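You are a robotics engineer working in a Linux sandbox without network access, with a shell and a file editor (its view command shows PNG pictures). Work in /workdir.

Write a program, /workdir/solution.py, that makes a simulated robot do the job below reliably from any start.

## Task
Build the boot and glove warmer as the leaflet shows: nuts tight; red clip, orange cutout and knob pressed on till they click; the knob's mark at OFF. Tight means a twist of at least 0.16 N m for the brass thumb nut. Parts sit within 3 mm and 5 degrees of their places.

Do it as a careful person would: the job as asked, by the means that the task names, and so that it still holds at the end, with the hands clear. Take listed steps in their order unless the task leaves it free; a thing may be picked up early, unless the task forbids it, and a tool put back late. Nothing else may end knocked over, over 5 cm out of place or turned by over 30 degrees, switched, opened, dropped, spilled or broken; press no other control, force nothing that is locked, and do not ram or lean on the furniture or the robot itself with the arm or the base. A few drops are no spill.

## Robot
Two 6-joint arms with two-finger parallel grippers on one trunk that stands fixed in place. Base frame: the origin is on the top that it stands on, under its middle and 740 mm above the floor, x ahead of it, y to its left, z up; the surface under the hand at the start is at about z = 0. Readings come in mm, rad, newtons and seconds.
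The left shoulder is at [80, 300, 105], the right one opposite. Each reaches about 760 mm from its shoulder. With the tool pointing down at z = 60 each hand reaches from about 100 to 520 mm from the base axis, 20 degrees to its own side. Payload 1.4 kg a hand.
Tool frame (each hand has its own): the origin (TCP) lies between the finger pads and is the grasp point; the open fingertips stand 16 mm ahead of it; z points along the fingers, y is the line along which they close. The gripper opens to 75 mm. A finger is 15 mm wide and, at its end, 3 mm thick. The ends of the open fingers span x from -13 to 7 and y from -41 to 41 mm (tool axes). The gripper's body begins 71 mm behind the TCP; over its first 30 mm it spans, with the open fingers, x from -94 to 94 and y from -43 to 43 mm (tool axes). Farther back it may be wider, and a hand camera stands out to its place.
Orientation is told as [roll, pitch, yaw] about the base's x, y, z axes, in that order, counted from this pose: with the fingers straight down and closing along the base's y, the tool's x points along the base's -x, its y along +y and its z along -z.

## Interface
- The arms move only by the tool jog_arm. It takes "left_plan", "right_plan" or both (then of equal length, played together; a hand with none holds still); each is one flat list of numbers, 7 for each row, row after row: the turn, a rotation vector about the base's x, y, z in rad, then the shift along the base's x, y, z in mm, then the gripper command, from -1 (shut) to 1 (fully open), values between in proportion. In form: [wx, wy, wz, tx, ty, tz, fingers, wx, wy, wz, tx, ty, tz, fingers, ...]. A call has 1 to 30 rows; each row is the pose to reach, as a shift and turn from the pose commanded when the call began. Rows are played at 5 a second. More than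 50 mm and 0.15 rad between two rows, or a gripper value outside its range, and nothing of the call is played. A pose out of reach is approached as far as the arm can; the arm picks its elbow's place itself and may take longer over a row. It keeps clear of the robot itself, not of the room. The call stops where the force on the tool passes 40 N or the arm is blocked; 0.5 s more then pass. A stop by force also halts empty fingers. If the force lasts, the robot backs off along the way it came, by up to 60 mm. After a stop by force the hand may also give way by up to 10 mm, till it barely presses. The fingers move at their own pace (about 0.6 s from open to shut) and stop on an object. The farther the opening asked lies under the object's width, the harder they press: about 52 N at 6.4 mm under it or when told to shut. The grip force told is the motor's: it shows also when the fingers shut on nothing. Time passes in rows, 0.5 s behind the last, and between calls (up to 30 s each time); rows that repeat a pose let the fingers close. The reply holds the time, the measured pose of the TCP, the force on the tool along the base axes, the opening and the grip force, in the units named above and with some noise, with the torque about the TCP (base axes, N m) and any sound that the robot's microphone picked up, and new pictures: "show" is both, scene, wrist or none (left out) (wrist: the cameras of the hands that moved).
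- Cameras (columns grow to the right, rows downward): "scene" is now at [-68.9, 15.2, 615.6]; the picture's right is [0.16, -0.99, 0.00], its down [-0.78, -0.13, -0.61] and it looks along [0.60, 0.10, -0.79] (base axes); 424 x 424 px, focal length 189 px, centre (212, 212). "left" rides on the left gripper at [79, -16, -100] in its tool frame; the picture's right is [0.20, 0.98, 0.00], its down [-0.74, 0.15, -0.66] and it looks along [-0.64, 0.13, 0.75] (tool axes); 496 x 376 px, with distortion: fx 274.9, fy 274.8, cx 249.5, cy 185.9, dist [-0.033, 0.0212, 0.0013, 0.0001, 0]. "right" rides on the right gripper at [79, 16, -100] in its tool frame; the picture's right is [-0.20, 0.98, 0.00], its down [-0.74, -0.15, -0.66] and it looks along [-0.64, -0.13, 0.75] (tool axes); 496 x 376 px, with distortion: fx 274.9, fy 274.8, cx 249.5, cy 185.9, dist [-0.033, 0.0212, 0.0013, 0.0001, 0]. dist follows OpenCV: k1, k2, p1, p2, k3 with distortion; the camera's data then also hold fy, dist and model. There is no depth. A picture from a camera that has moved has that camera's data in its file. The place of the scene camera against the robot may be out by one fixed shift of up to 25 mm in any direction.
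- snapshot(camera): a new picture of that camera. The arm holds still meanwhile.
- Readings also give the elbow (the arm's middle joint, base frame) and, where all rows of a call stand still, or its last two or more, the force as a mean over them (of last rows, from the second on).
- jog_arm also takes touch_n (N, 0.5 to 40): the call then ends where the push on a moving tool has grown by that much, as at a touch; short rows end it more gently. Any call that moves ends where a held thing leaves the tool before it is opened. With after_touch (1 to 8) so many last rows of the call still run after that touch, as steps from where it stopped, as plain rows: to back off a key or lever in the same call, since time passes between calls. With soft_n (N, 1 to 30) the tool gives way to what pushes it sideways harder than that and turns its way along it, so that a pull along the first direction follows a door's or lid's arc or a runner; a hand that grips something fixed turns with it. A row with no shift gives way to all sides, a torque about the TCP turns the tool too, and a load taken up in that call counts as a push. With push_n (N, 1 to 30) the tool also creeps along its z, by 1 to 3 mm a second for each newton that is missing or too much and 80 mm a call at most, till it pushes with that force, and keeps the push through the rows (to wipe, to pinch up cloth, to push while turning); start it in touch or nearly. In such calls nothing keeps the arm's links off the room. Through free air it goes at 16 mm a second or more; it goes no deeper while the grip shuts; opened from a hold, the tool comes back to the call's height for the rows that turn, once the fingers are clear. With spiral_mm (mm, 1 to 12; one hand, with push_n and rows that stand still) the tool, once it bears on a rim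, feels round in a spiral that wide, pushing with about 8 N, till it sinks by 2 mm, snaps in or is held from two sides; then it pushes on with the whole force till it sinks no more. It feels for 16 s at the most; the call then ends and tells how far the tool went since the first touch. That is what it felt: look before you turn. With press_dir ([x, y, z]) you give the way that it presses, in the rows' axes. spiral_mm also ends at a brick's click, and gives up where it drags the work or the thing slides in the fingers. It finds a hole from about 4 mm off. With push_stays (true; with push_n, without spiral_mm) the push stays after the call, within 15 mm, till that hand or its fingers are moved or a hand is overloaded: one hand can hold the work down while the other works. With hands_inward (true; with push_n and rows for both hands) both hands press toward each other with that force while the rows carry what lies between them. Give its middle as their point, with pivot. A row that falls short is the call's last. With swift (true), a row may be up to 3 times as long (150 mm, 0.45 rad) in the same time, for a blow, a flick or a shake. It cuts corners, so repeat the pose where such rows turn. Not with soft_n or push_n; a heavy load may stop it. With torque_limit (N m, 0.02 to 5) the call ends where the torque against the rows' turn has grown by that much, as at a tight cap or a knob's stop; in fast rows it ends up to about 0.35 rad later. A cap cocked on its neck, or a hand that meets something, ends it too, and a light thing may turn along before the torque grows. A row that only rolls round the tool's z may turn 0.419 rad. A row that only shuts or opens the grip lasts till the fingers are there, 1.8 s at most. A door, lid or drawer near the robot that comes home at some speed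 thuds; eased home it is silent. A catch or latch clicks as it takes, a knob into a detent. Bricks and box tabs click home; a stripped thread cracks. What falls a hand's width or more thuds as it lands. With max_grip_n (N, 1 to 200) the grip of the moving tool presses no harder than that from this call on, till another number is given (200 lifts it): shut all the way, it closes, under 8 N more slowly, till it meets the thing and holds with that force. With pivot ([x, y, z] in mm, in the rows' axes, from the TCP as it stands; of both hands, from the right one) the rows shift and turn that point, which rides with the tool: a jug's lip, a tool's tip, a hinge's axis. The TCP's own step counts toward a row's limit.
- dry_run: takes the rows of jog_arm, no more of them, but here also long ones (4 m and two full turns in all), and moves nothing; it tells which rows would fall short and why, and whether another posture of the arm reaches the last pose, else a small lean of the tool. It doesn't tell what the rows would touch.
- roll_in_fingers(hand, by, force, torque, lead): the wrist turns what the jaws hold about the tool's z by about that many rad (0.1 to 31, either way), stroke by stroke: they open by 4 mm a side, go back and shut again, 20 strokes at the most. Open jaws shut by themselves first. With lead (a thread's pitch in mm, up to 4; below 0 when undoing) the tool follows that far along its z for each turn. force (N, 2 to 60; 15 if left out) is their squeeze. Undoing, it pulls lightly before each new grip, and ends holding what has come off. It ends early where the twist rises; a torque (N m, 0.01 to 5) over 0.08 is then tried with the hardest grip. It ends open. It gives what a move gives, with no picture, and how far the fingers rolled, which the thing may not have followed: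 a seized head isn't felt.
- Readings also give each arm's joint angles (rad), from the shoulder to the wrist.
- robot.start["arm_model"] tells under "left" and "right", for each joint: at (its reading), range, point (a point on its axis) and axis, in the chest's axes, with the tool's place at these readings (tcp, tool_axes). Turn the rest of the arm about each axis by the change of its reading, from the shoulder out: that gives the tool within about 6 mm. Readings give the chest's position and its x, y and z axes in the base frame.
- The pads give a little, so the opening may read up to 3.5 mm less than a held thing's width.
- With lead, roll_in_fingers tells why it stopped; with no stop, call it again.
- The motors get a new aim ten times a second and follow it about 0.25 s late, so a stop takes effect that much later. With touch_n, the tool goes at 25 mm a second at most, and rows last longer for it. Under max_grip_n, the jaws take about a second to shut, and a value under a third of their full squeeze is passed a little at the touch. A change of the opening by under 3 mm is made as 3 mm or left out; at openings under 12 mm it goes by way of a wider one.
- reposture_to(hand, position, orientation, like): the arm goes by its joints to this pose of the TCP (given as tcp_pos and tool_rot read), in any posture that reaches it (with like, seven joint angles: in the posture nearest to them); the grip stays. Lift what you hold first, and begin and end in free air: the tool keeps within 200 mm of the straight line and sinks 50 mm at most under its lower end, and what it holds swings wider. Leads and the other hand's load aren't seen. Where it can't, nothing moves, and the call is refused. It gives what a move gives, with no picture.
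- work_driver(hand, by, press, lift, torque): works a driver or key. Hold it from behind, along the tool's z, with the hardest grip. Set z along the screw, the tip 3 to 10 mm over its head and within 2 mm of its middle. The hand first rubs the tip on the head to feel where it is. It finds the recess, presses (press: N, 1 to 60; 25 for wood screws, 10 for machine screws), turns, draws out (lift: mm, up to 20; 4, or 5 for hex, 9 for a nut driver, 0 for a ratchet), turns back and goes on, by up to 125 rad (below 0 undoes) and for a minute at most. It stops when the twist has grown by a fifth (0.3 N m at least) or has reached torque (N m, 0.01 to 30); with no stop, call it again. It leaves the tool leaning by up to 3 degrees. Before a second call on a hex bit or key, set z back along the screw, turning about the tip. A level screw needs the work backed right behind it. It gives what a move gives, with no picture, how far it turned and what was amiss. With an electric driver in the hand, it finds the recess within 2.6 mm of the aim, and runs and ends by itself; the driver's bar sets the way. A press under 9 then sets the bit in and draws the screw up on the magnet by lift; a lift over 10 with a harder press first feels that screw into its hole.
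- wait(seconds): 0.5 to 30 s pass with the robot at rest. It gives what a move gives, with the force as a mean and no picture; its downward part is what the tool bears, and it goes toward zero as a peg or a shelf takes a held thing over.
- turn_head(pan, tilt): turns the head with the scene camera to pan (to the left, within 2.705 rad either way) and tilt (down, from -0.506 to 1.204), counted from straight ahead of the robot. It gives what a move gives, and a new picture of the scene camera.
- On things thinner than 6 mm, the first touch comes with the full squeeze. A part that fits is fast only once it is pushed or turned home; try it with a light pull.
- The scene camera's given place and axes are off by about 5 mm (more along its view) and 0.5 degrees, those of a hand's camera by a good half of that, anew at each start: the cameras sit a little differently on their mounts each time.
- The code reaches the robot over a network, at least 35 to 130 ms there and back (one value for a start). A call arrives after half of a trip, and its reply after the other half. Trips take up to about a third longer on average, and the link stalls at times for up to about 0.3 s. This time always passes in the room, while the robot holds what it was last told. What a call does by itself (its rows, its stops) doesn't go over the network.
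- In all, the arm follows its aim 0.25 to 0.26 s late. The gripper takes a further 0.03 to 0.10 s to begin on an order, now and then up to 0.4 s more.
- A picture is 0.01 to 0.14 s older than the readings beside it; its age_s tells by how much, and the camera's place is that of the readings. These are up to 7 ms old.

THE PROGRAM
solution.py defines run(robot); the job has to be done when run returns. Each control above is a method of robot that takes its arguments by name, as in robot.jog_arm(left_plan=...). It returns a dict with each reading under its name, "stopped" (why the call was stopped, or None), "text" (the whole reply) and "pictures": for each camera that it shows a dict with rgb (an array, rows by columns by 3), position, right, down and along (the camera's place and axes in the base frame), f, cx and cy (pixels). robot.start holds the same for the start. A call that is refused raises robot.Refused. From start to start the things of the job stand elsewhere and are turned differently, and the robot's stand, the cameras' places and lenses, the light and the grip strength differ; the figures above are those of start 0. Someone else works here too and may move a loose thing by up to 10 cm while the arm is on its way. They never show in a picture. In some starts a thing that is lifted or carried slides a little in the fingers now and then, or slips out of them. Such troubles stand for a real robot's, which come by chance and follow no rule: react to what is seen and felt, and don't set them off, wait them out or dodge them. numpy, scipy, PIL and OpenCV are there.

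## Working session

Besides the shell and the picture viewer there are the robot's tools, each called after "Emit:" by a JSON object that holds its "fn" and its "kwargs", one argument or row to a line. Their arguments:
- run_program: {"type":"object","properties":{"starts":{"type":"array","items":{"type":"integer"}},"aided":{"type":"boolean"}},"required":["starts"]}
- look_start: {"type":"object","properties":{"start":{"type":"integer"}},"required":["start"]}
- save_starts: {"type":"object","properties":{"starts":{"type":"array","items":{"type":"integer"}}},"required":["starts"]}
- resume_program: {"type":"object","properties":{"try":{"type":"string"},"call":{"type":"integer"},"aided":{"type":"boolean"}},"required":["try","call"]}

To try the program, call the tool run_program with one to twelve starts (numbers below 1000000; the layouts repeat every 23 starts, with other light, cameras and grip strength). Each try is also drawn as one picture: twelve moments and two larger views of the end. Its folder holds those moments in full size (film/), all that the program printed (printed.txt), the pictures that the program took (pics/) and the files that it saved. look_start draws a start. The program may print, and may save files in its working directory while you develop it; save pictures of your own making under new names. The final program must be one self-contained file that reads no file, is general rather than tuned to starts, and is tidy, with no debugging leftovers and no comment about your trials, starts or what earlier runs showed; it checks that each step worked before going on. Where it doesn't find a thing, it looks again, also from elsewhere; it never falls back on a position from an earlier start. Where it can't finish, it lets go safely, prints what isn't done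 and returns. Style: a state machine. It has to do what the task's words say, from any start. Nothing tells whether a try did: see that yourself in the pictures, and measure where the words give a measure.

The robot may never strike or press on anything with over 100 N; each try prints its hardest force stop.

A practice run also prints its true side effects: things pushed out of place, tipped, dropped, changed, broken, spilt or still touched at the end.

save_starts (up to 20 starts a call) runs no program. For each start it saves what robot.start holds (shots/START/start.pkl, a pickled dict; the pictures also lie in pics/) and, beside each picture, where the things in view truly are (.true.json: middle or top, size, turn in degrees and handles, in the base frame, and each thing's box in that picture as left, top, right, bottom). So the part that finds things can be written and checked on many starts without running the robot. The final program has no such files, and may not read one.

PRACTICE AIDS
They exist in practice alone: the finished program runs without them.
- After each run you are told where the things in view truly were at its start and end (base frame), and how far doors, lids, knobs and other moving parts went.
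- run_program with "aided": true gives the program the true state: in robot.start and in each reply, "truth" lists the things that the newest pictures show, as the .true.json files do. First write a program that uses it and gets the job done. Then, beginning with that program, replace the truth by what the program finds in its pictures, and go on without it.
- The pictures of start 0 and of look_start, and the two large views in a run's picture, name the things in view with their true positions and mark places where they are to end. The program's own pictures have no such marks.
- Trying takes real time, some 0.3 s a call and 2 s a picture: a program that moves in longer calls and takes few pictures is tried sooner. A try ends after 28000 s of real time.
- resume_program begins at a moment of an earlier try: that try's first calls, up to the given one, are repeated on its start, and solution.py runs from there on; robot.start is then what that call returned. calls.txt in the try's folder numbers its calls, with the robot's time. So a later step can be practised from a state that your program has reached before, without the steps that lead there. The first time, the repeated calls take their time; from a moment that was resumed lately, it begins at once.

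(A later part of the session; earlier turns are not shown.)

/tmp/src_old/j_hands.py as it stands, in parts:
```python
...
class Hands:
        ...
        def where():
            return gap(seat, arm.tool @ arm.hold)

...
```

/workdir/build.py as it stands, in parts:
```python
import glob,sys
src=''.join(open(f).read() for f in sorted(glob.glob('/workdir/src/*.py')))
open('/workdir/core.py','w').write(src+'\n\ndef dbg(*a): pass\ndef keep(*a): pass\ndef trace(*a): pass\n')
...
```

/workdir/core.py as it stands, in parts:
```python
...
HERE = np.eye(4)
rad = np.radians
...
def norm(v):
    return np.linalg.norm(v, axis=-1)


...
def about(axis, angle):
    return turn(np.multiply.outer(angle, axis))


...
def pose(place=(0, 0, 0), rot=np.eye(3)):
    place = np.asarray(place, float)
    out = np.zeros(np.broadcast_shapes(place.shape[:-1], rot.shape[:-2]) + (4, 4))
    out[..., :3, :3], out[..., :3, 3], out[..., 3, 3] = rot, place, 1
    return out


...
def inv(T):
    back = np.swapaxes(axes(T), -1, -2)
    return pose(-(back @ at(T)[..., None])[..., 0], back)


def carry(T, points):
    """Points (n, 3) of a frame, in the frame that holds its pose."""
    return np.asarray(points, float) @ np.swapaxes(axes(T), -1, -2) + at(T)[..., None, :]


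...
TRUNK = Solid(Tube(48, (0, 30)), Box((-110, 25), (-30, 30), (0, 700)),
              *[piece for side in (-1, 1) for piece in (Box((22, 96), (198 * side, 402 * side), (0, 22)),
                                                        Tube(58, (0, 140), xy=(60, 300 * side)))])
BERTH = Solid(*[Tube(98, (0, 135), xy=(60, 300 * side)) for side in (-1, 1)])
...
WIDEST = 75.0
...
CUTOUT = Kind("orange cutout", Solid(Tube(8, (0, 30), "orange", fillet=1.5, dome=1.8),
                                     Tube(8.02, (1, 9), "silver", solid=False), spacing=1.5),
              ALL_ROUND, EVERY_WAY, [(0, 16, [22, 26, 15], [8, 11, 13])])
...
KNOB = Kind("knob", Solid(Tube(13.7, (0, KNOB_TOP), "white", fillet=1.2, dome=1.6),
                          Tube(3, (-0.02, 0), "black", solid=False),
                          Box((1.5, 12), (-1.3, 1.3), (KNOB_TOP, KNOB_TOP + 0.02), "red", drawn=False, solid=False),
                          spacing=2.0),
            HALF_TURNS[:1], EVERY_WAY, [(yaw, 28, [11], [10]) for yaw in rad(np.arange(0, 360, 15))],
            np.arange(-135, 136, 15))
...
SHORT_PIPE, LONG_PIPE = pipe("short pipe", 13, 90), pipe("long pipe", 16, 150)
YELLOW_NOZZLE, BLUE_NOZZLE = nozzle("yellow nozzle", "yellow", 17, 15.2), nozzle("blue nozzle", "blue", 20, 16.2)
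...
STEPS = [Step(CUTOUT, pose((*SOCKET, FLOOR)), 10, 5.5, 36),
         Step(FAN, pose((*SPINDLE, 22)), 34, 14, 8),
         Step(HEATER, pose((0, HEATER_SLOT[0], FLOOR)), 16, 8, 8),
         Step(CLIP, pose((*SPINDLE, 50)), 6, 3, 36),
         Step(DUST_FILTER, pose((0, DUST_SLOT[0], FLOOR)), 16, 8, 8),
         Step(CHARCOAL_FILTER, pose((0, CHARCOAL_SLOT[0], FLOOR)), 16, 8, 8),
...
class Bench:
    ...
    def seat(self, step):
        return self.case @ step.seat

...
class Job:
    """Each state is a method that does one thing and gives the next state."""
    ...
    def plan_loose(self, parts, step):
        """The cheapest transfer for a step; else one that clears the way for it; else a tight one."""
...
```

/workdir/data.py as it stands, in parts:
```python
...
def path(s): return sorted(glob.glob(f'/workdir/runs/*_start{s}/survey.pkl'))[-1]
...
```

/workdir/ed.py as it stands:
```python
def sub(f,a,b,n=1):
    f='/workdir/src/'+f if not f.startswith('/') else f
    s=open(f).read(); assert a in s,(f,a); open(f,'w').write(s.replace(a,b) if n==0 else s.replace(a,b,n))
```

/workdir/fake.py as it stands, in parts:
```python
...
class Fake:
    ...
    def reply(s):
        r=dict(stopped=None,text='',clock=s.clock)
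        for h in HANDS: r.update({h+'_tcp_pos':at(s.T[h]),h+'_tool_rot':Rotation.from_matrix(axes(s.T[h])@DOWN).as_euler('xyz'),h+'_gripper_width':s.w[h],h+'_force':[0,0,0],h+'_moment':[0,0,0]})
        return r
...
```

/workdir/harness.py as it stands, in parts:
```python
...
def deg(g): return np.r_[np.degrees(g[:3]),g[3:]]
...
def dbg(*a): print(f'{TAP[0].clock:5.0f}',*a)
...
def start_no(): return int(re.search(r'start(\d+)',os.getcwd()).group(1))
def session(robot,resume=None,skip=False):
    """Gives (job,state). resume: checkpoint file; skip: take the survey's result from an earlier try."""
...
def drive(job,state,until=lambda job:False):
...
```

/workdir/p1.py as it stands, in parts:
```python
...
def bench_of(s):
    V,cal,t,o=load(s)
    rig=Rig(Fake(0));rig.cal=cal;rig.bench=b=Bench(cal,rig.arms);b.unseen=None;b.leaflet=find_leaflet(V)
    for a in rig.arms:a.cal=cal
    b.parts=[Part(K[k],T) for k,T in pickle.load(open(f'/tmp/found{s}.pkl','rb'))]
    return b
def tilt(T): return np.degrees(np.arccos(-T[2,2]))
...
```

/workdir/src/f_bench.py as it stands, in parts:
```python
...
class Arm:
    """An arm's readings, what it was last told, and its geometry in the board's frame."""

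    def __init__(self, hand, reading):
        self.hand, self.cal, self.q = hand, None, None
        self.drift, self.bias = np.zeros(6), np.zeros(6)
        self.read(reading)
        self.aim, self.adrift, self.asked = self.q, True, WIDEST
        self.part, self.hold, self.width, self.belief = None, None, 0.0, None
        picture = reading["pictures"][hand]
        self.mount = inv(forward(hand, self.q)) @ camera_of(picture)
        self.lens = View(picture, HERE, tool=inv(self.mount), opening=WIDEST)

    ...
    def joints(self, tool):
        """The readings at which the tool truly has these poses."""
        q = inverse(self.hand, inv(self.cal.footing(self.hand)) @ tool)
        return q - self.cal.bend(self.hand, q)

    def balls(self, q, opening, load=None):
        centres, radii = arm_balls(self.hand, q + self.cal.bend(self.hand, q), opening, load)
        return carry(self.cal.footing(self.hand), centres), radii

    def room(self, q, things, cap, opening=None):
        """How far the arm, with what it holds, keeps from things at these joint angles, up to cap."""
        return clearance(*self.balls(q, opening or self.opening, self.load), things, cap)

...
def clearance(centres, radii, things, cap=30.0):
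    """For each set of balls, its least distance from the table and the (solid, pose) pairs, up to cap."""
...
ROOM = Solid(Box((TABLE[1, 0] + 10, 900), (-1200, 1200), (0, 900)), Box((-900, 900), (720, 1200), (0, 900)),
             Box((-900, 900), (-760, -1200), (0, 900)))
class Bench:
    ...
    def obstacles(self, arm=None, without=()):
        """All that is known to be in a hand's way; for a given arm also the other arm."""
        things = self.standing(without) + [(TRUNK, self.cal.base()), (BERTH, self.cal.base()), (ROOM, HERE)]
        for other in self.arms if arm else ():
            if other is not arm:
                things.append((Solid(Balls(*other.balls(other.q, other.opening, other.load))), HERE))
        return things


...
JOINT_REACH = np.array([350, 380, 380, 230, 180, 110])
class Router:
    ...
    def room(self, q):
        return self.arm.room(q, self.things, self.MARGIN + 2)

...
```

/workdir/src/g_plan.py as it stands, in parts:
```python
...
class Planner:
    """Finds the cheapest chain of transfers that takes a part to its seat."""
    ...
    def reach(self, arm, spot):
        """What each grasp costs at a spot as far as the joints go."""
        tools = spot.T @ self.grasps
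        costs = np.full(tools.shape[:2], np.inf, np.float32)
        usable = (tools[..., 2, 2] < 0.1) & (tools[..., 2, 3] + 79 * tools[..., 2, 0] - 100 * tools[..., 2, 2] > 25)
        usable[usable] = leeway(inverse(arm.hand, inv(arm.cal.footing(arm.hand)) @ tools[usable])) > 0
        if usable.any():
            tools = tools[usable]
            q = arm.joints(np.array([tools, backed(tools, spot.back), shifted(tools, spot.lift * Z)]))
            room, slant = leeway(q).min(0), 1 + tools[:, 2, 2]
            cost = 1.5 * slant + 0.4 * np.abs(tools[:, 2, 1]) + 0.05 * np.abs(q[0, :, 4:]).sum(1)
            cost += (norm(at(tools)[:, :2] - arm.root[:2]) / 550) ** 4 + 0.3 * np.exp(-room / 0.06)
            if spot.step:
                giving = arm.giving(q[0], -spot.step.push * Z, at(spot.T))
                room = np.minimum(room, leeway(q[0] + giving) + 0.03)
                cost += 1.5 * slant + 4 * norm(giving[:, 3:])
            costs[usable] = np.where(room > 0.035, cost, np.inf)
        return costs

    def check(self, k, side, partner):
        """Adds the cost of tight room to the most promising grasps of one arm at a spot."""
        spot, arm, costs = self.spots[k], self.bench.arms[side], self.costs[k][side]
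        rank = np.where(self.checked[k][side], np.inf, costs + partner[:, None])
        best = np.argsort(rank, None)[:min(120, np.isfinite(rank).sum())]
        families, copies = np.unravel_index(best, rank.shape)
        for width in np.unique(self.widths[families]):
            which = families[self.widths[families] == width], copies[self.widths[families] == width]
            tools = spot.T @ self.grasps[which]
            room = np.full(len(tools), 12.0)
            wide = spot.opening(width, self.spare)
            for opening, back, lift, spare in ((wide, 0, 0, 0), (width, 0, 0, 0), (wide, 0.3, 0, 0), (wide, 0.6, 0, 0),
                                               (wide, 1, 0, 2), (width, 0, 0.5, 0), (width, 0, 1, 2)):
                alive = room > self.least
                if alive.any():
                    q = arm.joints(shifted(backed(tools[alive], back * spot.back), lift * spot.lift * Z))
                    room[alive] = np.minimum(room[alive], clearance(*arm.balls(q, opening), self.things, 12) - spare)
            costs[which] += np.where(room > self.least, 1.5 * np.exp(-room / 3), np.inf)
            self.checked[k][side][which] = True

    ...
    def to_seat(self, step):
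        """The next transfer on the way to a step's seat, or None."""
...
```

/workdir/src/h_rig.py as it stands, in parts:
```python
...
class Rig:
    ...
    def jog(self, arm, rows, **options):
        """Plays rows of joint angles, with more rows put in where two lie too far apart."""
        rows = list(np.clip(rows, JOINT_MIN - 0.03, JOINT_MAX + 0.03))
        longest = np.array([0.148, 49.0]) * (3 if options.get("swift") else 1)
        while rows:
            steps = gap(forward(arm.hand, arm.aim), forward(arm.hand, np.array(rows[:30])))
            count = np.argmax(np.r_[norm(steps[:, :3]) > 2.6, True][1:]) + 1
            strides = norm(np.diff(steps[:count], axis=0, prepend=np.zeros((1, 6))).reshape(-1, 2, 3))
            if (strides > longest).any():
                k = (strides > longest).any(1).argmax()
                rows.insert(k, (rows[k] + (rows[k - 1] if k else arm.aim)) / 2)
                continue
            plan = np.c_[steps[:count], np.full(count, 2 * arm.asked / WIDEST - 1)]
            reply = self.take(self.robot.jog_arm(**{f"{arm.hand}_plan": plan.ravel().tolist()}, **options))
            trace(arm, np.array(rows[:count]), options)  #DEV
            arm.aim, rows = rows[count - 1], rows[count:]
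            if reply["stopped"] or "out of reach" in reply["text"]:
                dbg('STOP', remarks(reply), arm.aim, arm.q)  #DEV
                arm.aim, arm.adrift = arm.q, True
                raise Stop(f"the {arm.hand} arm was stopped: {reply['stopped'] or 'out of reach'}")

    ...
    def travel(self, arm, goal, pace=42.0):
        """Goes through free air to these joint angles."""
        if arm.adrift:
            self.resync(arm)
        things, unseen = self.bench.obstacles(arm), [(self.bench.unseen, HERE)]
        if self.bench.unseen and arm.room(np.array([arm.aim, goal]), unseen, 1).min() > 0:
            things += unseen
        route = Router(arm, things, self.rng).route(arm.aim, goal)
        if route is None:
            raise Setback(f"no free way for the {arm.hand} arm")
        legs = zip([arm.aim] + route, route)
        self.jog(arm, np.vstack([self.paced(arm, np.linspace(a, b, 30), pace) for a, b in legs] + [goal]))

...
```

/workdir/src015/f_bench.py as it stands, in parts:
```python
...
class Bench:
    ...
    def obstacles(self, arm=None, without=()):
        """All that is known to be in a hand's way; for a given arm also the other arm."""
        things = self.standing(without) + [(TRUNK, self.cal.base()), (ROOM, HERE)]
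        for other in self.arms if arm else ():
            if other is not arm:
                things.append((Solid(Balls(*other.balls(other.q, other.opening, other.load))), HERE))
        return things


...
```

```bash
cd /workdir && cat > /tmp/e.py <<'EOF'
import sys;sys.path.insert(0,'/workdir')
from ed import sub
sub('f_bench.py',"[(TRUNK, self.cal.base()), (BERTH, self.cal.base()), (ROOM, HERE)]","[(TRUNK, self.cal.base()), (ROOM, HERE)]")
sub('f_bench.py',"""        self.aim, self.adrift, self.asked = self.q, True, WIDEST
""","""        self.aim, self.adrift, self.asked, self.barred = self.q, True, WIDEST, []
""")
sub('f_bench.py','''    """An arm's readings, what it was last told, and its geometry in the board's frame."""''',
'''    """An arm's readings, what it was last told, the postures it has refused, and its geometry in the board's frame."""''')
sub('h_rig.py',"""        things, unseen = self.bench.obstacles(arm), [(self.bench.unseen, HERE)]
        if self.bench.unseen and arm.room(np.array([arm.aim, goal]), unseen, 1).min() > 0:
            things += unseen
""","""        things = self.bench.obstacles(arm)
        for shunned in (self.bench.unseen, HERE), (BERTH, self.cal.base()):
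            if shunned[0] and arm.room(np.array([arm.aim, goal]), [shunned], 1).min() > 0:
                things.append(shunned)
""")
sub('h_rig.py',"""                arm.aim, arm.adrift = arm.q, True
""","""                if not reply["stopped"]:
                    arm.barred.append(arm.q)
                arm.aim, arm.adrift = arm.q, True
""")
sub('g_plan.py',"""            if spot.step:
                giving""","""            for barred in arm.barred:
                cost += 6 * np.exp(-(norm((q - barred) * JOINT_REACH).min(0) / 100) ** 2)
            if spot.step:
                giving""")
sub('g_plan.py',"""            room = np.full(len(tools), 12.0)
""","""            room, berth = np.full(len(tools), 12.0), np.zeros(len(tools))
""")
sub('g_plan.py',"""                    room[alive] = np.minimum(room[alive], clearance(*arm.balls(q, opening), self.things, 12) - spare)
            costs[which] += np.where(room > self.least, 1.5 * np.exp(-room / 3), np.inf)
""","""                    balls = arm.balls(q, opening)
                    room[alive] = np.minimum(room[alive], clearance(*balls, self.things, 12) - spare)
                    berth[alive] = np.minimum(berth[alive], clearance(*balls, [(BERTH, arm.cal.base())], 1))
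            costs[which] += np.where(room > self.least, 1.5 * np.exp(-room / 3) - berth / 5, np.inf)
""")
EOF
python3 /tmp/e.py && python3 build.py && cat > p4.py <<'EOF'
from p1 import *
for s,kind in ((4,CUTOUT),(21,CUTOUT),(10,LONG_PIPE),(12,BLUE_NOZZLE),(14,KNOB),(18,KNOB)):
    b=bench_of(s);i=[st.kind for st in STEPS].index(kind)+(kind in(LONG_PIPE,BLUE_NOZZLE))
    job=Job.__new__(Job);job.bench=b;job.setbacks=0
    for st in STEPS[:i]:
        ps=[p for p in b.parts if p.kind is st.kind and not p.step]
        p=ps[0] if st.kind is not kind else job.plan_loose(ps,st).part
        p.T=st.seat;p.step=st
    for p in b.loose:
        if p.kind is kind:
            base=carry(inv(b.cal.base()),[p.middle])[0];res=[]
            for opt in ((0.8,13),(-.5,8),(-4,8)):
                pl=Planner(b,p,0,*opt).to_seat(STEPS[i]);res.append(pl and f'{opt}: {pl.arm.hand[0]} c{pl.cost:.1f} t{tilt(pl.source.T@pl.grasp):.0f} q{pl.arm.joints(pl.source.T@pl.grasp).round(1)} {pl.target.step is not None}')
            print(s,kind.name,base.round(),'up',p.T[2,2].round(1),'dist',round(min(norm(base[:2]-(60,300*sd)) for sd in(-1,1))),*res,sep='\n    ',flush=True)
EOF
time python3 p4.py
```

```text
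4
    orange cutout
    [ 459. -553.   14.]
    up
    -0.0
    dist
    473
    None
    (-0.5, 8): r c16.5 t18 q[-0.4  0.7  1.3  0.9 -0.2  0.8] False
    (-4, 8): r c16.5 t18 q[-0.4  0.7  1.3  0.9 -0.2  0.8] False
21
    orange cutout
    [ 513. -618.    8.]
    up
    -0.0
    dist
    554
    None
    (-0.5, 8): r c17.7 t12 q[-0.5  1.1  0.6  1.2 -0.1  1.7] False
    (-4, 8): r c17.7 t12 q[-0.5  1.1  0.6  1.2 -0.1  1.7] False
10
    long pipe
    [596. 588.  16.]
    up
    -0.0
    dist
    608
    None
    (-0.5, 8): l c10.8 t45 q[ 0.5  1.1  0.7  0.6 -0.3 -0.4] True
    (-4, 8): l c10.8 t45 q[ 0.5  1.1  0.7  0.6 -0.3 -0.4] True
12
    blue nozzle
    [468. 242.  32.]
    up
    1.0
    dist
    412
    None
    (-0.5, 8): l c9.0 t22 q[ 0.1  0.7  1.3  1.3 -0.4  1.3] False
    (-4, 8): l c7.1 t30 q[-0.3  0.6  1.5  1.1  0.5  1.7] True
14
    knob
    [ 165. -241.   16.]
    up
    1.0
    dist
    121
    (0.8, 13): r c9.2 t30 q[ 1.1  0.1  2.4  1.2 -0.2  0.5] False
    (-0.5, 8): r c8.9 t30 q[ 1.1  0.1  2.4  1.2 -0.2  0.5] False
    (-4, 8): r c8.9 t30 q[ 1.1  0.1  2.4  1.2 -0.2  0.5] False
18
    knob
    [ 174. -288.   16.]
    up
    1.0
    dist
    115
    (0.8, 13): r c10.5 t30 q[-0.5  0.   2.4  1.1  0.2 -0.5] False
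    (-0.5, 8): r c9.4 t15 q[-0.2 -0.2  2.5  1.1  0.1 -0.5] False
    (-4, 8): r c9.4 t15 q[-0.2 -0.2  2.5  1.1  0.1 -0.5] False
real	1m50.240s
user	1m49.381s
sys	0m0.215s
```

```bash
cd /workdir && cat > solution.py <<'EOF'
import sys,os
os.environ['OPENBLAS_NUM_THREADS']='1'
sys.path.insert(0,'/workdir')
from harness import *
def run(robot):
    job,state=session(robot,skip=True)
    step=STEPS[7];job.to_do=[step]
    if start_no()==1:
        good=step.seat.copy();step.seat=good@pose(rot=about(Z,rad(9)))
        old=Job.after_fit
        def after(self,miss):
            step.seat=good;dbg('miss',deg(miss));return self.turn
        Job.after_fit=after
    drive(job,state)
EOF
```

```text
(no output)
```

Emit:
{"fn": "run_program", "kwargs": {
  "starts": [1,14,18]
}}

```text
start 1: the program ran to its end; ended at 84 s after 55 calls; force stops 0; side effects: none; picture: runs/017_start1/film.png
truly, at the start (base frame, mm): white fan wheel middle [445.0, 5.0, 20.0], turned -90.0 degrees; copper heater block middle [452.0, -52.0, 26.0], turned 98.0 degrees; green dust filter middle [516.0, -87.0, 23.0], turned -16.0 degrees; black charcoal filter middle [496.0, -155.0, 29.0], turned 100.0 degrees; black warmer deck middle [200.0, 539.0, 22.0], turned 30.0 degrees; blue boot nozzle middle [400.0, 555.0, 32.0], turned -90.0 degrees; short air pipe middle [456.0, 571.0, 51.0], turned -95.0 degrees; yellow glove nozzle middle [285.0, -85.0, 32.0], turned -90.0 degrees; long air pipe middle [594.0, 677.0, 16.0], turned -86.0 degrees; blue boot nozzle middle [412.0, 378.0, 32.0], turned -109.0 degrees; short air pipe middle [480.0, 326.0, 51.0], turned 21.0 degrees; yellow glove nozzle middle [281.0, -186.0, 32.0], turned -37.0 degrees; orange thermal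 cutout middle [418.0, -265.0, 8.0], turned -47.0 degrees; brass thumb nut middle [375.0, -110.0, 14.0], turned -90.0 degrees; brass thumb nut middle [375.0, -180.0, 14.0], turned -90.0 degrees; white timer knob middle [285.0, 5.0, 16.0], turned -90.0 degrees
truly, at the end (base frame, mm): white fan wheel middle [445.0, 5.0, 20.0], turned -90.0 degrees; copper heater block middle [452.0, -52.0, 26.0], turned 98.0 degrees; green dust filter middle [516.0, -87.0, 23.0], turned -16.0 degrees; black charcoal filter middle [496.0, -155.0, 29.0], turned 100.0 degrees; black warmer deck middle [200.0, 539.0, 22.0], turned 30.0 degrees; long air pipe middle [440.0, 624.0, 81.0], turned -107.0 degrees; blue boot nozzle middle [400.0, 555.0, 32.0], turned -90.0 degrees; short air pipe middle [456.0, 571.0, 51.0], turned -95.0 degrees; yellow glove nozzle middle [285.0, -85.0, 32.0], turned -90.0 degrees; long air pipe middle [594.0, 677.0, 16.0], turned -86.0 degrees; blue boot nozzle middle [412.0, 378.0, 32.0], turned -109.0 degrees; short air pipe middle [480.0, 326.0, 51.0], turned 21.0 degrees; yellow glove nozzle middle [281.0, -186.0, 32.0], turned -37.0 degrees; orange thermal cutout middle [418.0, -265.0, 8.0], turned -47.0 degrees; brass thumb nut middle [375.0, -110.0, 14.0], turned -90.0 degrees; brass thumb nut middle [375.0, -180.0, 14.0], turned -90.0 degrees

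start 14: the program ran to its end; ended at 97 s after 53 calls; force stops 0; side effects: none; picture: runs/017_start14/film.png
truly, at the start (base frame, mm): white fan wheel middle [395.0, -45.0, 20.0], turned -90.0 degrees; copper heater block middle [441.0, -127.0, 26.0], turned 29.0 degrees; green dust filter middle [289.0, -295.0, 23.0], turned -100.0 degrees; black charcoal filter middle [483.0, -251.0, 11.0], turned 26.0 degrees; black warmer deck middle [173.0, 522.0, 22.0], turned -68.0 degrees; blue boot nozzle middle [471.0, 466.0, 26.0], turned -58.0 degrees; yellow glove nozzle middle [235.0, -135.0, 32.0], turned -90.0 degrees; long air pipe middle [348.0, 450.0, 81.0], turned -39.0 degrees; blue boot nozzle middle [350.0, 385.0, 32.0], turned -90.0 degrees; short air pipe middle [434.0, 314.0, 51.0], turned -114.0 degrees; yellow glove nozzle middle [261.0, -232.0, 32.0], turned -90.0 degrees; orange thermal cutout middle [386.0, -179.0, 14.0], turned 60.0 degrees; brass thumb nut middle [325.0, -160.0, 14.0], turned -90.0 degrees; brass thumb nut middle [366.0, -286.0, 8.0], turned 127.0 degrees; white timer knob middle [163.0, -242.0, 16.0], turned 17.0 degrees; brown parts board middle [295.0, 155.0, 11.0], turned -90.0 degrees
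truly, at the end (base frame, mm): white fan wheel middle [395.0, -45.0, 20.0], turned -90.0 degrees; copper heater block middle [441.0, -127.0, 26.0], turned 29.0 degrees; green dust filter middle [289.0, -295.0, 23.0], turned -100.0 degrees; black charcoal filter middle [483.0, -251.0, 11.0], turned 26.0 degrees; black warmer deck middle [173.0, 522.0, 22.0], turned -68.0 degrees; long air pipe middle [407.0, 596.0, 75.0], turned 95.0 degrees; blue boot nozzle middle [471.0, 466.0, 26.0], turned -58.0 degrees; short air pipe middle [339.0, 565.0, 51.0], turned 171.0 degrees; yellow glove nozzle middle [235.0, -135.0, 32.0], turned -90.0 degrees; long air pipe middle [348.0, 450.0, 81.0], turned -39.0 degrees; blue boot nozzle middle [350.0, 385.0, 32.0], turned -90.0 degrees; short air pipe middle [434.0, 314.0, 51.0], turned -114.0 degrees; yellow glove nozzle middle [261.0, -232.0, 32.0], turned -90.0 degrees; orange thermal cutout middle [386.0, -179.0, 14.0], turned 60.0 degrees; brass thumb nut middle [325.0, -160.0, 14.0], turned -90.0 degrees; brass thumb nut middle [366.0, -286.0, 8.0], turned 127.0 degrees

start 18: the program ran to its end; ended at 411 s after 160 calls; force stops 0; side effects: none; picture: runs/017_start18/film.png
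truly, at the start (base frame, mm): white fan wheel middle [395.0, -95.0, 20.0], turned -90.0 degrees; copper heater block middle [353.0, -364.0, 12.0], turned -80.0 degrees; green dust filter middle [402.0, -190.0, 29.0], turned -170.0 degrees; black charcoal filter middle [341.0, -272.0, 29.0], turned -36.0 degrees; black warmer deck middle [225.0, 395.0, 22.0], turned -90.0 degrees; long air pipe middle [467.0, 428.0, 75.0], turned 119.0 degrees; blue boot nozzle middle [450.0, 554.0, 26.0], turned 177.0 degrees; short air pipe middle [387.0, 424.0, 51.0], turned -163.0 degrees; yellow glove nozzle middle [235.0, -185.0, 32.0], turned -90.0 degrees; blue boot nozzle middle [351.0, 301.0, 32.0], turned 171.0 degrees; short air pipe middle [431.0, 49.0, 51.0], turned -36.0 degrees; yellow glove nozzle middle [235.0, -265.0, 32.0], turned -90.0 degrees; orange thermal cutout middle [284.0, -265.0, 14.0], turned 164.0 degrees; brass thumb nut middle [325.0, -210.0, 14.0], turned -90.0 degrees; brass thumb nut middle [469.0, -337.0, 8.0], turned 55.0 degrees; white timer knob middle [172.0, -286.0, 16.0], turned -86.0 degrees
truly, at the end (base frame, mm): white fan wheel middle [395.0, -95.0, 20.0], turned -90.0 degrees; copper heater block middle [281.0, -405.0, 12.0], turned 91.0 degrees; green dust filter middle [402.0, -190.0, 29.0], turned -170.0 degrees; black charcoal filter middle [341.0, -272.0, 29.0], turned -36.0 degrees; black warmer deck middle [225.0, 395.0, 22.0], turned -90.0 degrees; long air pipe middle [467.0, 428.0, 75.0], turned 119.0 degrees; blue boot nozzle middle [450.0, 554.0, 26.0], turned 177.0 degrees; short air pipe middle [387.0, 424.0, 51.0], turned -163.0 degrees; yellow glove nozzle middle [235.0, -185.0, 32.0], turned -90.0 degrees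; long air pipe middle [354.0, 547.0, 75.0], turned -52.0 degrees; blue boot nozzle middle [351.0, 301.0, 32.0], turned 171.0 degrees; short air pipe middle [431.0, 49.0, 51.0], turned -36.0 degrees; yellow glove nozzle middle [235.0, -265.0, 32.0], turned -90.0 degrees; orange thermal cutout middle [283.0, -264.0, 14.0], turned 114.0 degrees; brass thumb nut middle [325.0, -210.0, 14.0], turned -90.0 degrees; brass thumb nut middle [469.0, -337.0, 8.0], turned 55.0 degrees
```

```bash
cd /workdir && cat runs/017_start1/log.txt | cut -c1-190; echo; cat runs/017_start14/log.txt | cut -c1-190; echo;  cat runs/017_start18/log.txt | cut -c1-230; ls runs/017_start1
```

```text
   10 == choose call 6
   10 knob left c4.4 w28 t0>0 [ -60. -200.    6.]>[-110.    0.   36.] hold[-1.  0. 21.]
   16   [view 9]
   16   near ['1522/0.74/1.00', '1448/0.74/0.94', '1406/0.73/0.93', '1483/0.74/0.97', '894/0.39/0.87', '1164/0.60/0.87'] [-0.  -0.  -0.3  0.1  0.1  0.1]
   19   trim [-0.4 -0.3 -0.1  0.5 -1.7  2.3]
   20   trim [-0.1 -0.2 -0.  -0.3 -0.7  0.4]
   21   closed 26.6 28 [ 0.1  0.2  0.   0.3  0.7 -0.3]
   23   [view 15]
   23   hold 0.79 44 [ 0.   0.6 -0.   0.   0.1 -0.1]
   23 == deliver call 15
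   27   [view 17]
   27   case 0.74 842 [ 0.  -0.1 -0.   0.2 -0.   0.1] sight 0.74 927
   27   hold 0.74 44 [ 0.   2.6 -0.   0.5  0.1 -0.1]
   32   [view 20]
   32   case 0.71 742 [-0.  -0.2 -0.   0.3 -0.   0.1] sight 0.71 809
   32   hold 0.75 44 [ 0.2  2.4 -0.   0.5 -0.1 -0.2]
   32   hover [-0.1 -0.1  0.  -0.8  0.4 13.6] [0. 0. 0.]
   36   seek [ 0.2  0.3 -0.2 -1.4  0.3  5.6] [-0.9  1.4 -1.5]
   37   lower [ 0.2  0.4  0.3 -0.8 -0.2  1.1] [ 3.4 -1.2  3.4]
   39   lower [ 0.3  0.4  0.2 -1.  -0.2  1.1] [0.4 0.8 1.5]
   41   push 4 [ 0.1  0.4  0.2 -1.1 -0.2  0.8] [ 2.  -0.2  5.3] []
   43   push 8 [ 0.1  0.4  0.1 -0.9  0.   0.5] [ 1.  -0.6  9.9] []
   44   push 12 [ 0.1  0.3  0.1 -1.  -0.1  0.2] [ 0.8  1.  12.5] []
   46   push 16 [ 0.1  0.4  0.1 -1.  -0.2 -0.6] [ 0.3  0.4 16. ] ['heard: snap']
   48   eased [ 0.   0.3  0.2 -1.1 -0.4  0.1] [ 2.1 -0.2  1.8]
   51   [view 32]
   51   case 0.73 821 [ 0.1 -0.2 -0.   0.3  0.   0.2] sight 0.73 900
   51   seating 0.73 74 [-0.3  0.   0.4 -0.4  0.   0.3]
   51 miss [-0.3  0.   0.4 -0.4  0.   0.3]
   51 == turn call 32
   57   [view 35]
   57   case 0.76 722 [-0.1 -0.   0.   0.  -0.  -0.1] sight 0.77 762
   57   seating 0.72 74 [-0.1  0.5  9.  -0.2  0.3  0.8]
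   59   [view 37]
   59   case 0.77 559 [-0. -0. -0.  0. -0. -0.] sight 0.78 589
   59   seating 0.68 74 [ 0.6  0.5  9.3 -0.1  0.1  0. ]
   67   [view 43]
   67   case 0.72 708 [-0.   0.1 -0.  -0.  -0.  -0. ] sight 0.72 737
   67   seating 0.69 74 [-0.5  0.5  3.6 -0.1  0.2  0.8]
   69   [view 45]
   69   case 0.75 692 [-0.1 -0.   0.   0.  -0.  -0.1] sight 0.76 732
   69   seating 0.71 74 [-0.   0.4  3.7 -0.2  0.2  0.5]
   70   [view 47]
   70   case 0.76 549 [-0. -0.  0.  0. -0. -0.] sight 0.78 582
   70   seating 0.7 74 [ 0.1  0.5  3.2 -0.2  0.1  0. ]
   77   [view 53]
   77   case 0.73 692 [-0.1 -0.   0.   0.  -0.  -0.1] sight 0.74 729
   77   seating 0.72 74 [-0.3  0.4  1.4 -0.2  0.2  0.9]
Fitted the knob.
   77 == choose call 53
   84 end; cpu 7 real 86

   10 == choose call 6
   10 knob right c9.2 w28 t30>30 [-132. -397.    6.]>[-190. -165.    0.] hold[-7. -0. 20.]
   21   [view 9]
   21   near ['1265/0.71/0.97', '1167/0.70/0.90', '1285/0.70/1.00', '1232/0.72/0.93', '0/0.23/0.83', '1040/0.61/0.89'] [-0.4  0.2  0.   0.2  0.1  0.3]
   25   trim [ 0.1 -0.1  0.2  0.3  1.3  0.5]
   26   trim [ 0.2 -0.   0.1 -0.2  1.1  0.2]
   27   closed 26.5 28 [ 0.  -0.  -0.1  0.3 -0.9  0.1]
   29   [view 15]
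   29   hold 0.69 45 [ 0.1 -0.5  0.1 -1.   0.5  0.2]
   29 == deliver call 15
   34   [view 17]
   34   hold 0.68 44 [ 0.4 -3.   0.3 -1.7  0.1 -0.8]
   36   down [ 0.2 -0.1 -0.5  2.7  1.8 -1.3]
   40   [view 22]
   40   near ['1275/0.66/1.00', '1140/0.65/0.90', '1271/0.72/0.93', '1273/0.76/0.90', '0/0.34/0.88', '1102/0.66/0.86'] [-0.1  0.7  0.2  0.3  0.2  0. ]
   40 == choose call 22
   40 knob left c4.3 w28 t1>0 [-192. -167.    0.]>[-110.    0.   36.] hold[-2. -0. 21.]
   50   [view 26]
   50   near ['1236/0.76/0.84', '1123/0.75/0.77', '1186/0.77/0.80', '0/0.10/1.00', '0/0.09/1.00', '0/0.07/0.90'] [-0.4 -0.4 -1.1 -0.1  0.3 -0.1]
   54   trim [-0.2  0.2 -0.1 -1.2 -0.8  0. ]
   55   trim [-0.4 -0.  -0.   0.2 -1.3  1.8]
   56   closed 26.9 28 [ 0.4  0.1  0.  -0.4  1.3 -1.7]
   58   [view 32]
   58   hold 0.8 46 [-0.1  0.7 -0.  -0.1  0.2  0.3]
   58 == deliver call 32
   60   [view 34]
   60   case 0.76 758 [ 0. -0.  0.  0. -0. -0.] sight 0.76 776
   60   hold 0.82 46 [-0.1  0.8 -0.   0.1  0.2  0.2]
   66   [view 37]
   66   case 0.76 675 [-0. -0. -0.  0. -0. -0.] sight 0.76 690
   66   hold 0.83 46 [ 0.   0.8 -0.   0.1  0.   0. ]
   69   hover [ 0.2  0.3  0.1 -0.7  0.3 12.9] [0. 0. 0.]
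   73   seek [-0.   0.1 -0.5 -0.4  0.4  7.1] [-0.5  1.9  0.2]
   74   lower [ 0.2  0.   0.5 -0.1 -0.1  0.5] [ 2.2 -1.1  3.8]
   76   lower [ 0.4  0.4  0.1  0.1 -0.4  0.5] [ 0.5 -1.3  2.5]
   78   push 4 [ 0.4  0.2  0.3 -0.1 -0.2  0.2] [ 1.5 -1.6  3.7] []
   80   push 8 [ 0.2  0.2  0.4 -0.3 -0.3 -0.1] [ 0.9 -1.8  7.1] []
   82   push 12 [ 0.3  0.4  0.1 -0.4 -0.1 -0.5] [ 0.9 -1.1 11.1] []
   84   push 16 [ 0.4  0.4  0.4 -0.6 -0.2 -0.7] [ 0.8 -0.2 14.9] []
   86   push 20 [ 0.2  0.4  0.2 -0.7 -0.3 -1.3] [ 2.2 -1.  19.1] ['heard: snap']
   87   eased [ 0.   0.1 -0.1 -0.1  0.1 -0.5] [ 2.1 -1.3  0.2]
   91   [view 51]
   91   case 0.76 769 [ 0. -0.  0.  0.  0. -0.] sight 0.76 783
   91   seating 0.78 74 [-0.6 -0.2  1.1 -0.1  0.2  0.4]
Fitted the knob.
   91 == choose call 51
   97 end; cpu 11 real 96

  147 found 25 views []
  147 == choose call 67
  147 heater right c3.7 w56 t0>0 [  62. -489.   12.]>[ -60. -512.   12.] hold[-30.  -0.  14.]
  180   [view 70]
  180   near ['-0/0.06/-0.22', '-0/0.12/-0.22', '-0/0.14/-0.20', '-0/0.17/-0.11', '598/0.41/0.51', '0/0.20/0.14'] [  0.   -0.  -12.6 -71.1 -39.1  -0. ]
Setback: the heater has moved
  180 == choose call 70
  180 knob right c15.9 w28 t6>0 [  81. -463.   14.]>[  80. -455.   14.] hold[-12.  -0.  10.]
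  202   [view 73]
  202   near ['-0/0.05/-1.00', '-0/0.13/-1.00', '-0/0.12/-1.00', '-0/0.16/-1.00', '-0/0.35/-1.00', '-0/0.11/-1.00'] [ 0.  -0.1 -0.3 -0.5 -0.3 -0. ]
Setback: the knob isn't where it was
  202 == choose call 73
  207   [view 76]
  213   [view 78]
  220   [view 81]
  220 found 3 views [('knob', array([ -27., -507.,   14.]))]
  220 == choose call 81
  220 None
Setback: the knob isn't where it was
  220 == choose call 81
  247   [view 83]
  250   [view 85]
  253   [view 87]
  253 found 3 views [('knob', array([-123., -391.,   16.]))]
  253 == choose call 87
  253 knob right c11.5 w28 t15>15 [-123. -391.    6.]>[-110.    0.   36.] hold[ 1. -0. 21.]
  269   [view 90]
  269   near ['1478/0.83/0.81', '1433/0.83/0.79', '1445/0.83/0.79', '1452/0.82/0.81', '754/0.39/0.83', '1128/0.62/0.76'] [-0.4 -0.   0.2  0.1 -0.5 -0. ]
  270 STOP ["right hand out of reach, approached as far as the arm can: row 1 (row 1: the arm would meet the robot's body; short by 4.0 mm and 0.0 rad)", "right joints allow a turn about the tool's z of: [1.047, 0.0]"] [ 0.1 -0.7 
Setback: the right arm was stopped: out of reach
  273 == choose call 93
  273 knob right c10.6 w28 t30>30 [-123. -391.    6.]>[-190. -165.    0.] hold[-7.  0. 20.]
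  281 STOP ["right hand out of reach, approached as far as the arm can: row 15 (row 15: the arm would meet the robot's body; short by 3.0 mm and 0.087 rad)", "right joints allow a turn about the tool's z of: [0.0, -1.745]"] [-0.5 
Setback: the right arm was stopped: out of reach
  281 == choose call 94
  281 knob right c12.2 w28 t30>30 [-123. -391.    6.]>[-190. -105.    0.] hold[-7.  0. 20.]
  287 STOP ["right hand out of reach, approached as far as the arm can: row 1 (row 1: the arm would meet the robot's body; short by 2.0 mm and 0.07 rad)", "right joints allow a turn about the tool's z of: [0.0, -1.745]"] [-0.7 -0.
Setback: the right arm was stopped: out of reach
  287 == choose call 95
  291   [view 98]
  300   [view 102]
  304   [view 104]
  309   [view 106]
  313   [view 108]
  324   [view 112]
  324 found 6 views [('yellow nozzle', array([ -60., -370.,   32.])), ('yellow nozzle', array([ -60., -290.,   32.])), ('charcoal filter', array([  46., -376.,   29.])), ('knob', array([-123., -391.,   16.])), ('heater', array([ -
  324 == choose call 112
  324 knob right c13.0 w28 t30>30 [-123. -391.    6.]>[-190. -165.    0.] hold[-7.  0. 20.]
  342   [view 116]
  342   near ['1423/0.80/1.00', '1270/0.79/0.90', '1402/0.78/1.00', '1290/0.77/0.93', '0/0.28/0.83', '1081/0.68/0.86'] [-0.3  0.1 -0.9 -0.6  0.8  0.3]
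  345   trim [-0.1 -0.2  0.2  0.4  0.1  0.4]
  345   trim [-0.1 -0.2  0.2  0.4  0.1  0.4]
  346   closed 26.7 28 [ 0.2  0.1 -0.2  0.1  0.3 -0.1]
  348   [view 121]
  348   hold 0.65 45 [ 0.1 -1.6  0.1 -1.2 -0.   0.4]
  348 == deliver call 121
  354   [view 123]
  354   hold 0.75 45 [ 0.2 -1.3  0.2 -0.8  0.  -0.8]
  356   down [ 0.1 -0.3  0.1 -1.5 -1.5 -2. ]
  360   [view 128]
  360   near ['1443/0.78/1.00', '1425/0.77/1.00', '1316/0.79/0.90', '1285/0.72/0.93', '645/0.39/0.73', '1073/0.62/0.86'] [-0.   1.1  0.4 -1.1  0.7 -0.1]
  360 == choose call 128
  360 knob left c4.7 w28 t1>0 [-190. -163.   -0.]>[-110.    0.   36.] hold[-1.  0. 21.]
  370   [view 132]
  370   near ['855/0.65/0.63', '487/0.40/0.49', '791/0.66/0.58', '0/0.08/1.00', '0/0.07/0.99', '0/0.05/0.93'] [ 0.2  0.1 -0.1 -0.5 -0.4 -0. ]
  372   trim [ 0.1  0.2 -0.1 -0.4 -0.2  0.7]
  372   trim [ 0.1  0.2 -0.1 -0.4 -0.2  0.7]
  373   closed 26.9 28 [-0.2 -0.2  0.1  0.2 -0.  -0.7]
  375   [view 136]
  375   hold 0.81 46 [-0.3 -0.1  0.   0.1  0.1  0.1]
  375 == deliver call 136
  378   [view 138]
  378   case 0.75 773 [-0.1 -0.   0.   0.  -0.1 -0.1] sight 0.76 804
  378   hold 0.78 46 [-0.   0.1  0.   0.3 -0.1  0. ]
  383   [view 141]
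  383   case 0.72 779 [-0.1 -0.  -0.   0.1 -0.1 -0.1] sight 0.74 770
  383   hold 0.75 47 [-0.  -0.2 -0.   0.3  0.1 -0.2]
  383   hover [-0.2  0.4 -0.1 -0.4  2.  13.7] [0. 0. 0.]
  387   seek [-0.1  0.  -0.3  0.2  0.7  7.5] [-0.2 -0.8  2.4]
  388   lower [-0.1  0.1  0.5  0.4  0.1  0.7] [ 0.6 -3.5  3.6]
  390   lower [0.1 0.1 0.6 0.5 0.2 0.7] [ 0.2 -2.6  2.4]
  392   push 4 [0.2 0.2 0.4 0.4 0.1 0.4] [ 0.8 -2.1  3.8] []
  394   push 8 [ 0.   0.2  0.6 -0.1  0.3  0.3] [ 0.7 -2.4  7.9] []
  396   push 12 [ 0.4  0.2  0.6 -0.8  0.2 -0. ] [ 0.4 -2.  13.2] []
  398   push 16 [ 0.2  0.4  0.  -0.7  0.  -0.7] [ 3.  -4.3 16.7] ['heard: snap']
  399   eased [ 0.1  0.1 -0.1 -0.   0.1 -0.2] [-0.2  3.4 -2.5]
  403   [view 153]
  403   case 0.75 831 [-0.1 -0.   0.   0.  -0.1 -0.1] sight 0.75 867
  403   seating 0.78 74 [-0.   0.4 -0.7 -0.1  0.1  0.6]
Fitted the knob.
  403 == choose call 153
  411 end; cpu 152 real 480
calls.txt
ck15.pkl
ck32.pkl
ck53.pkl
ck6.pkl
film
film.png
log.txt
pics
printed.txt
solution.py
trace.pkl
views
```

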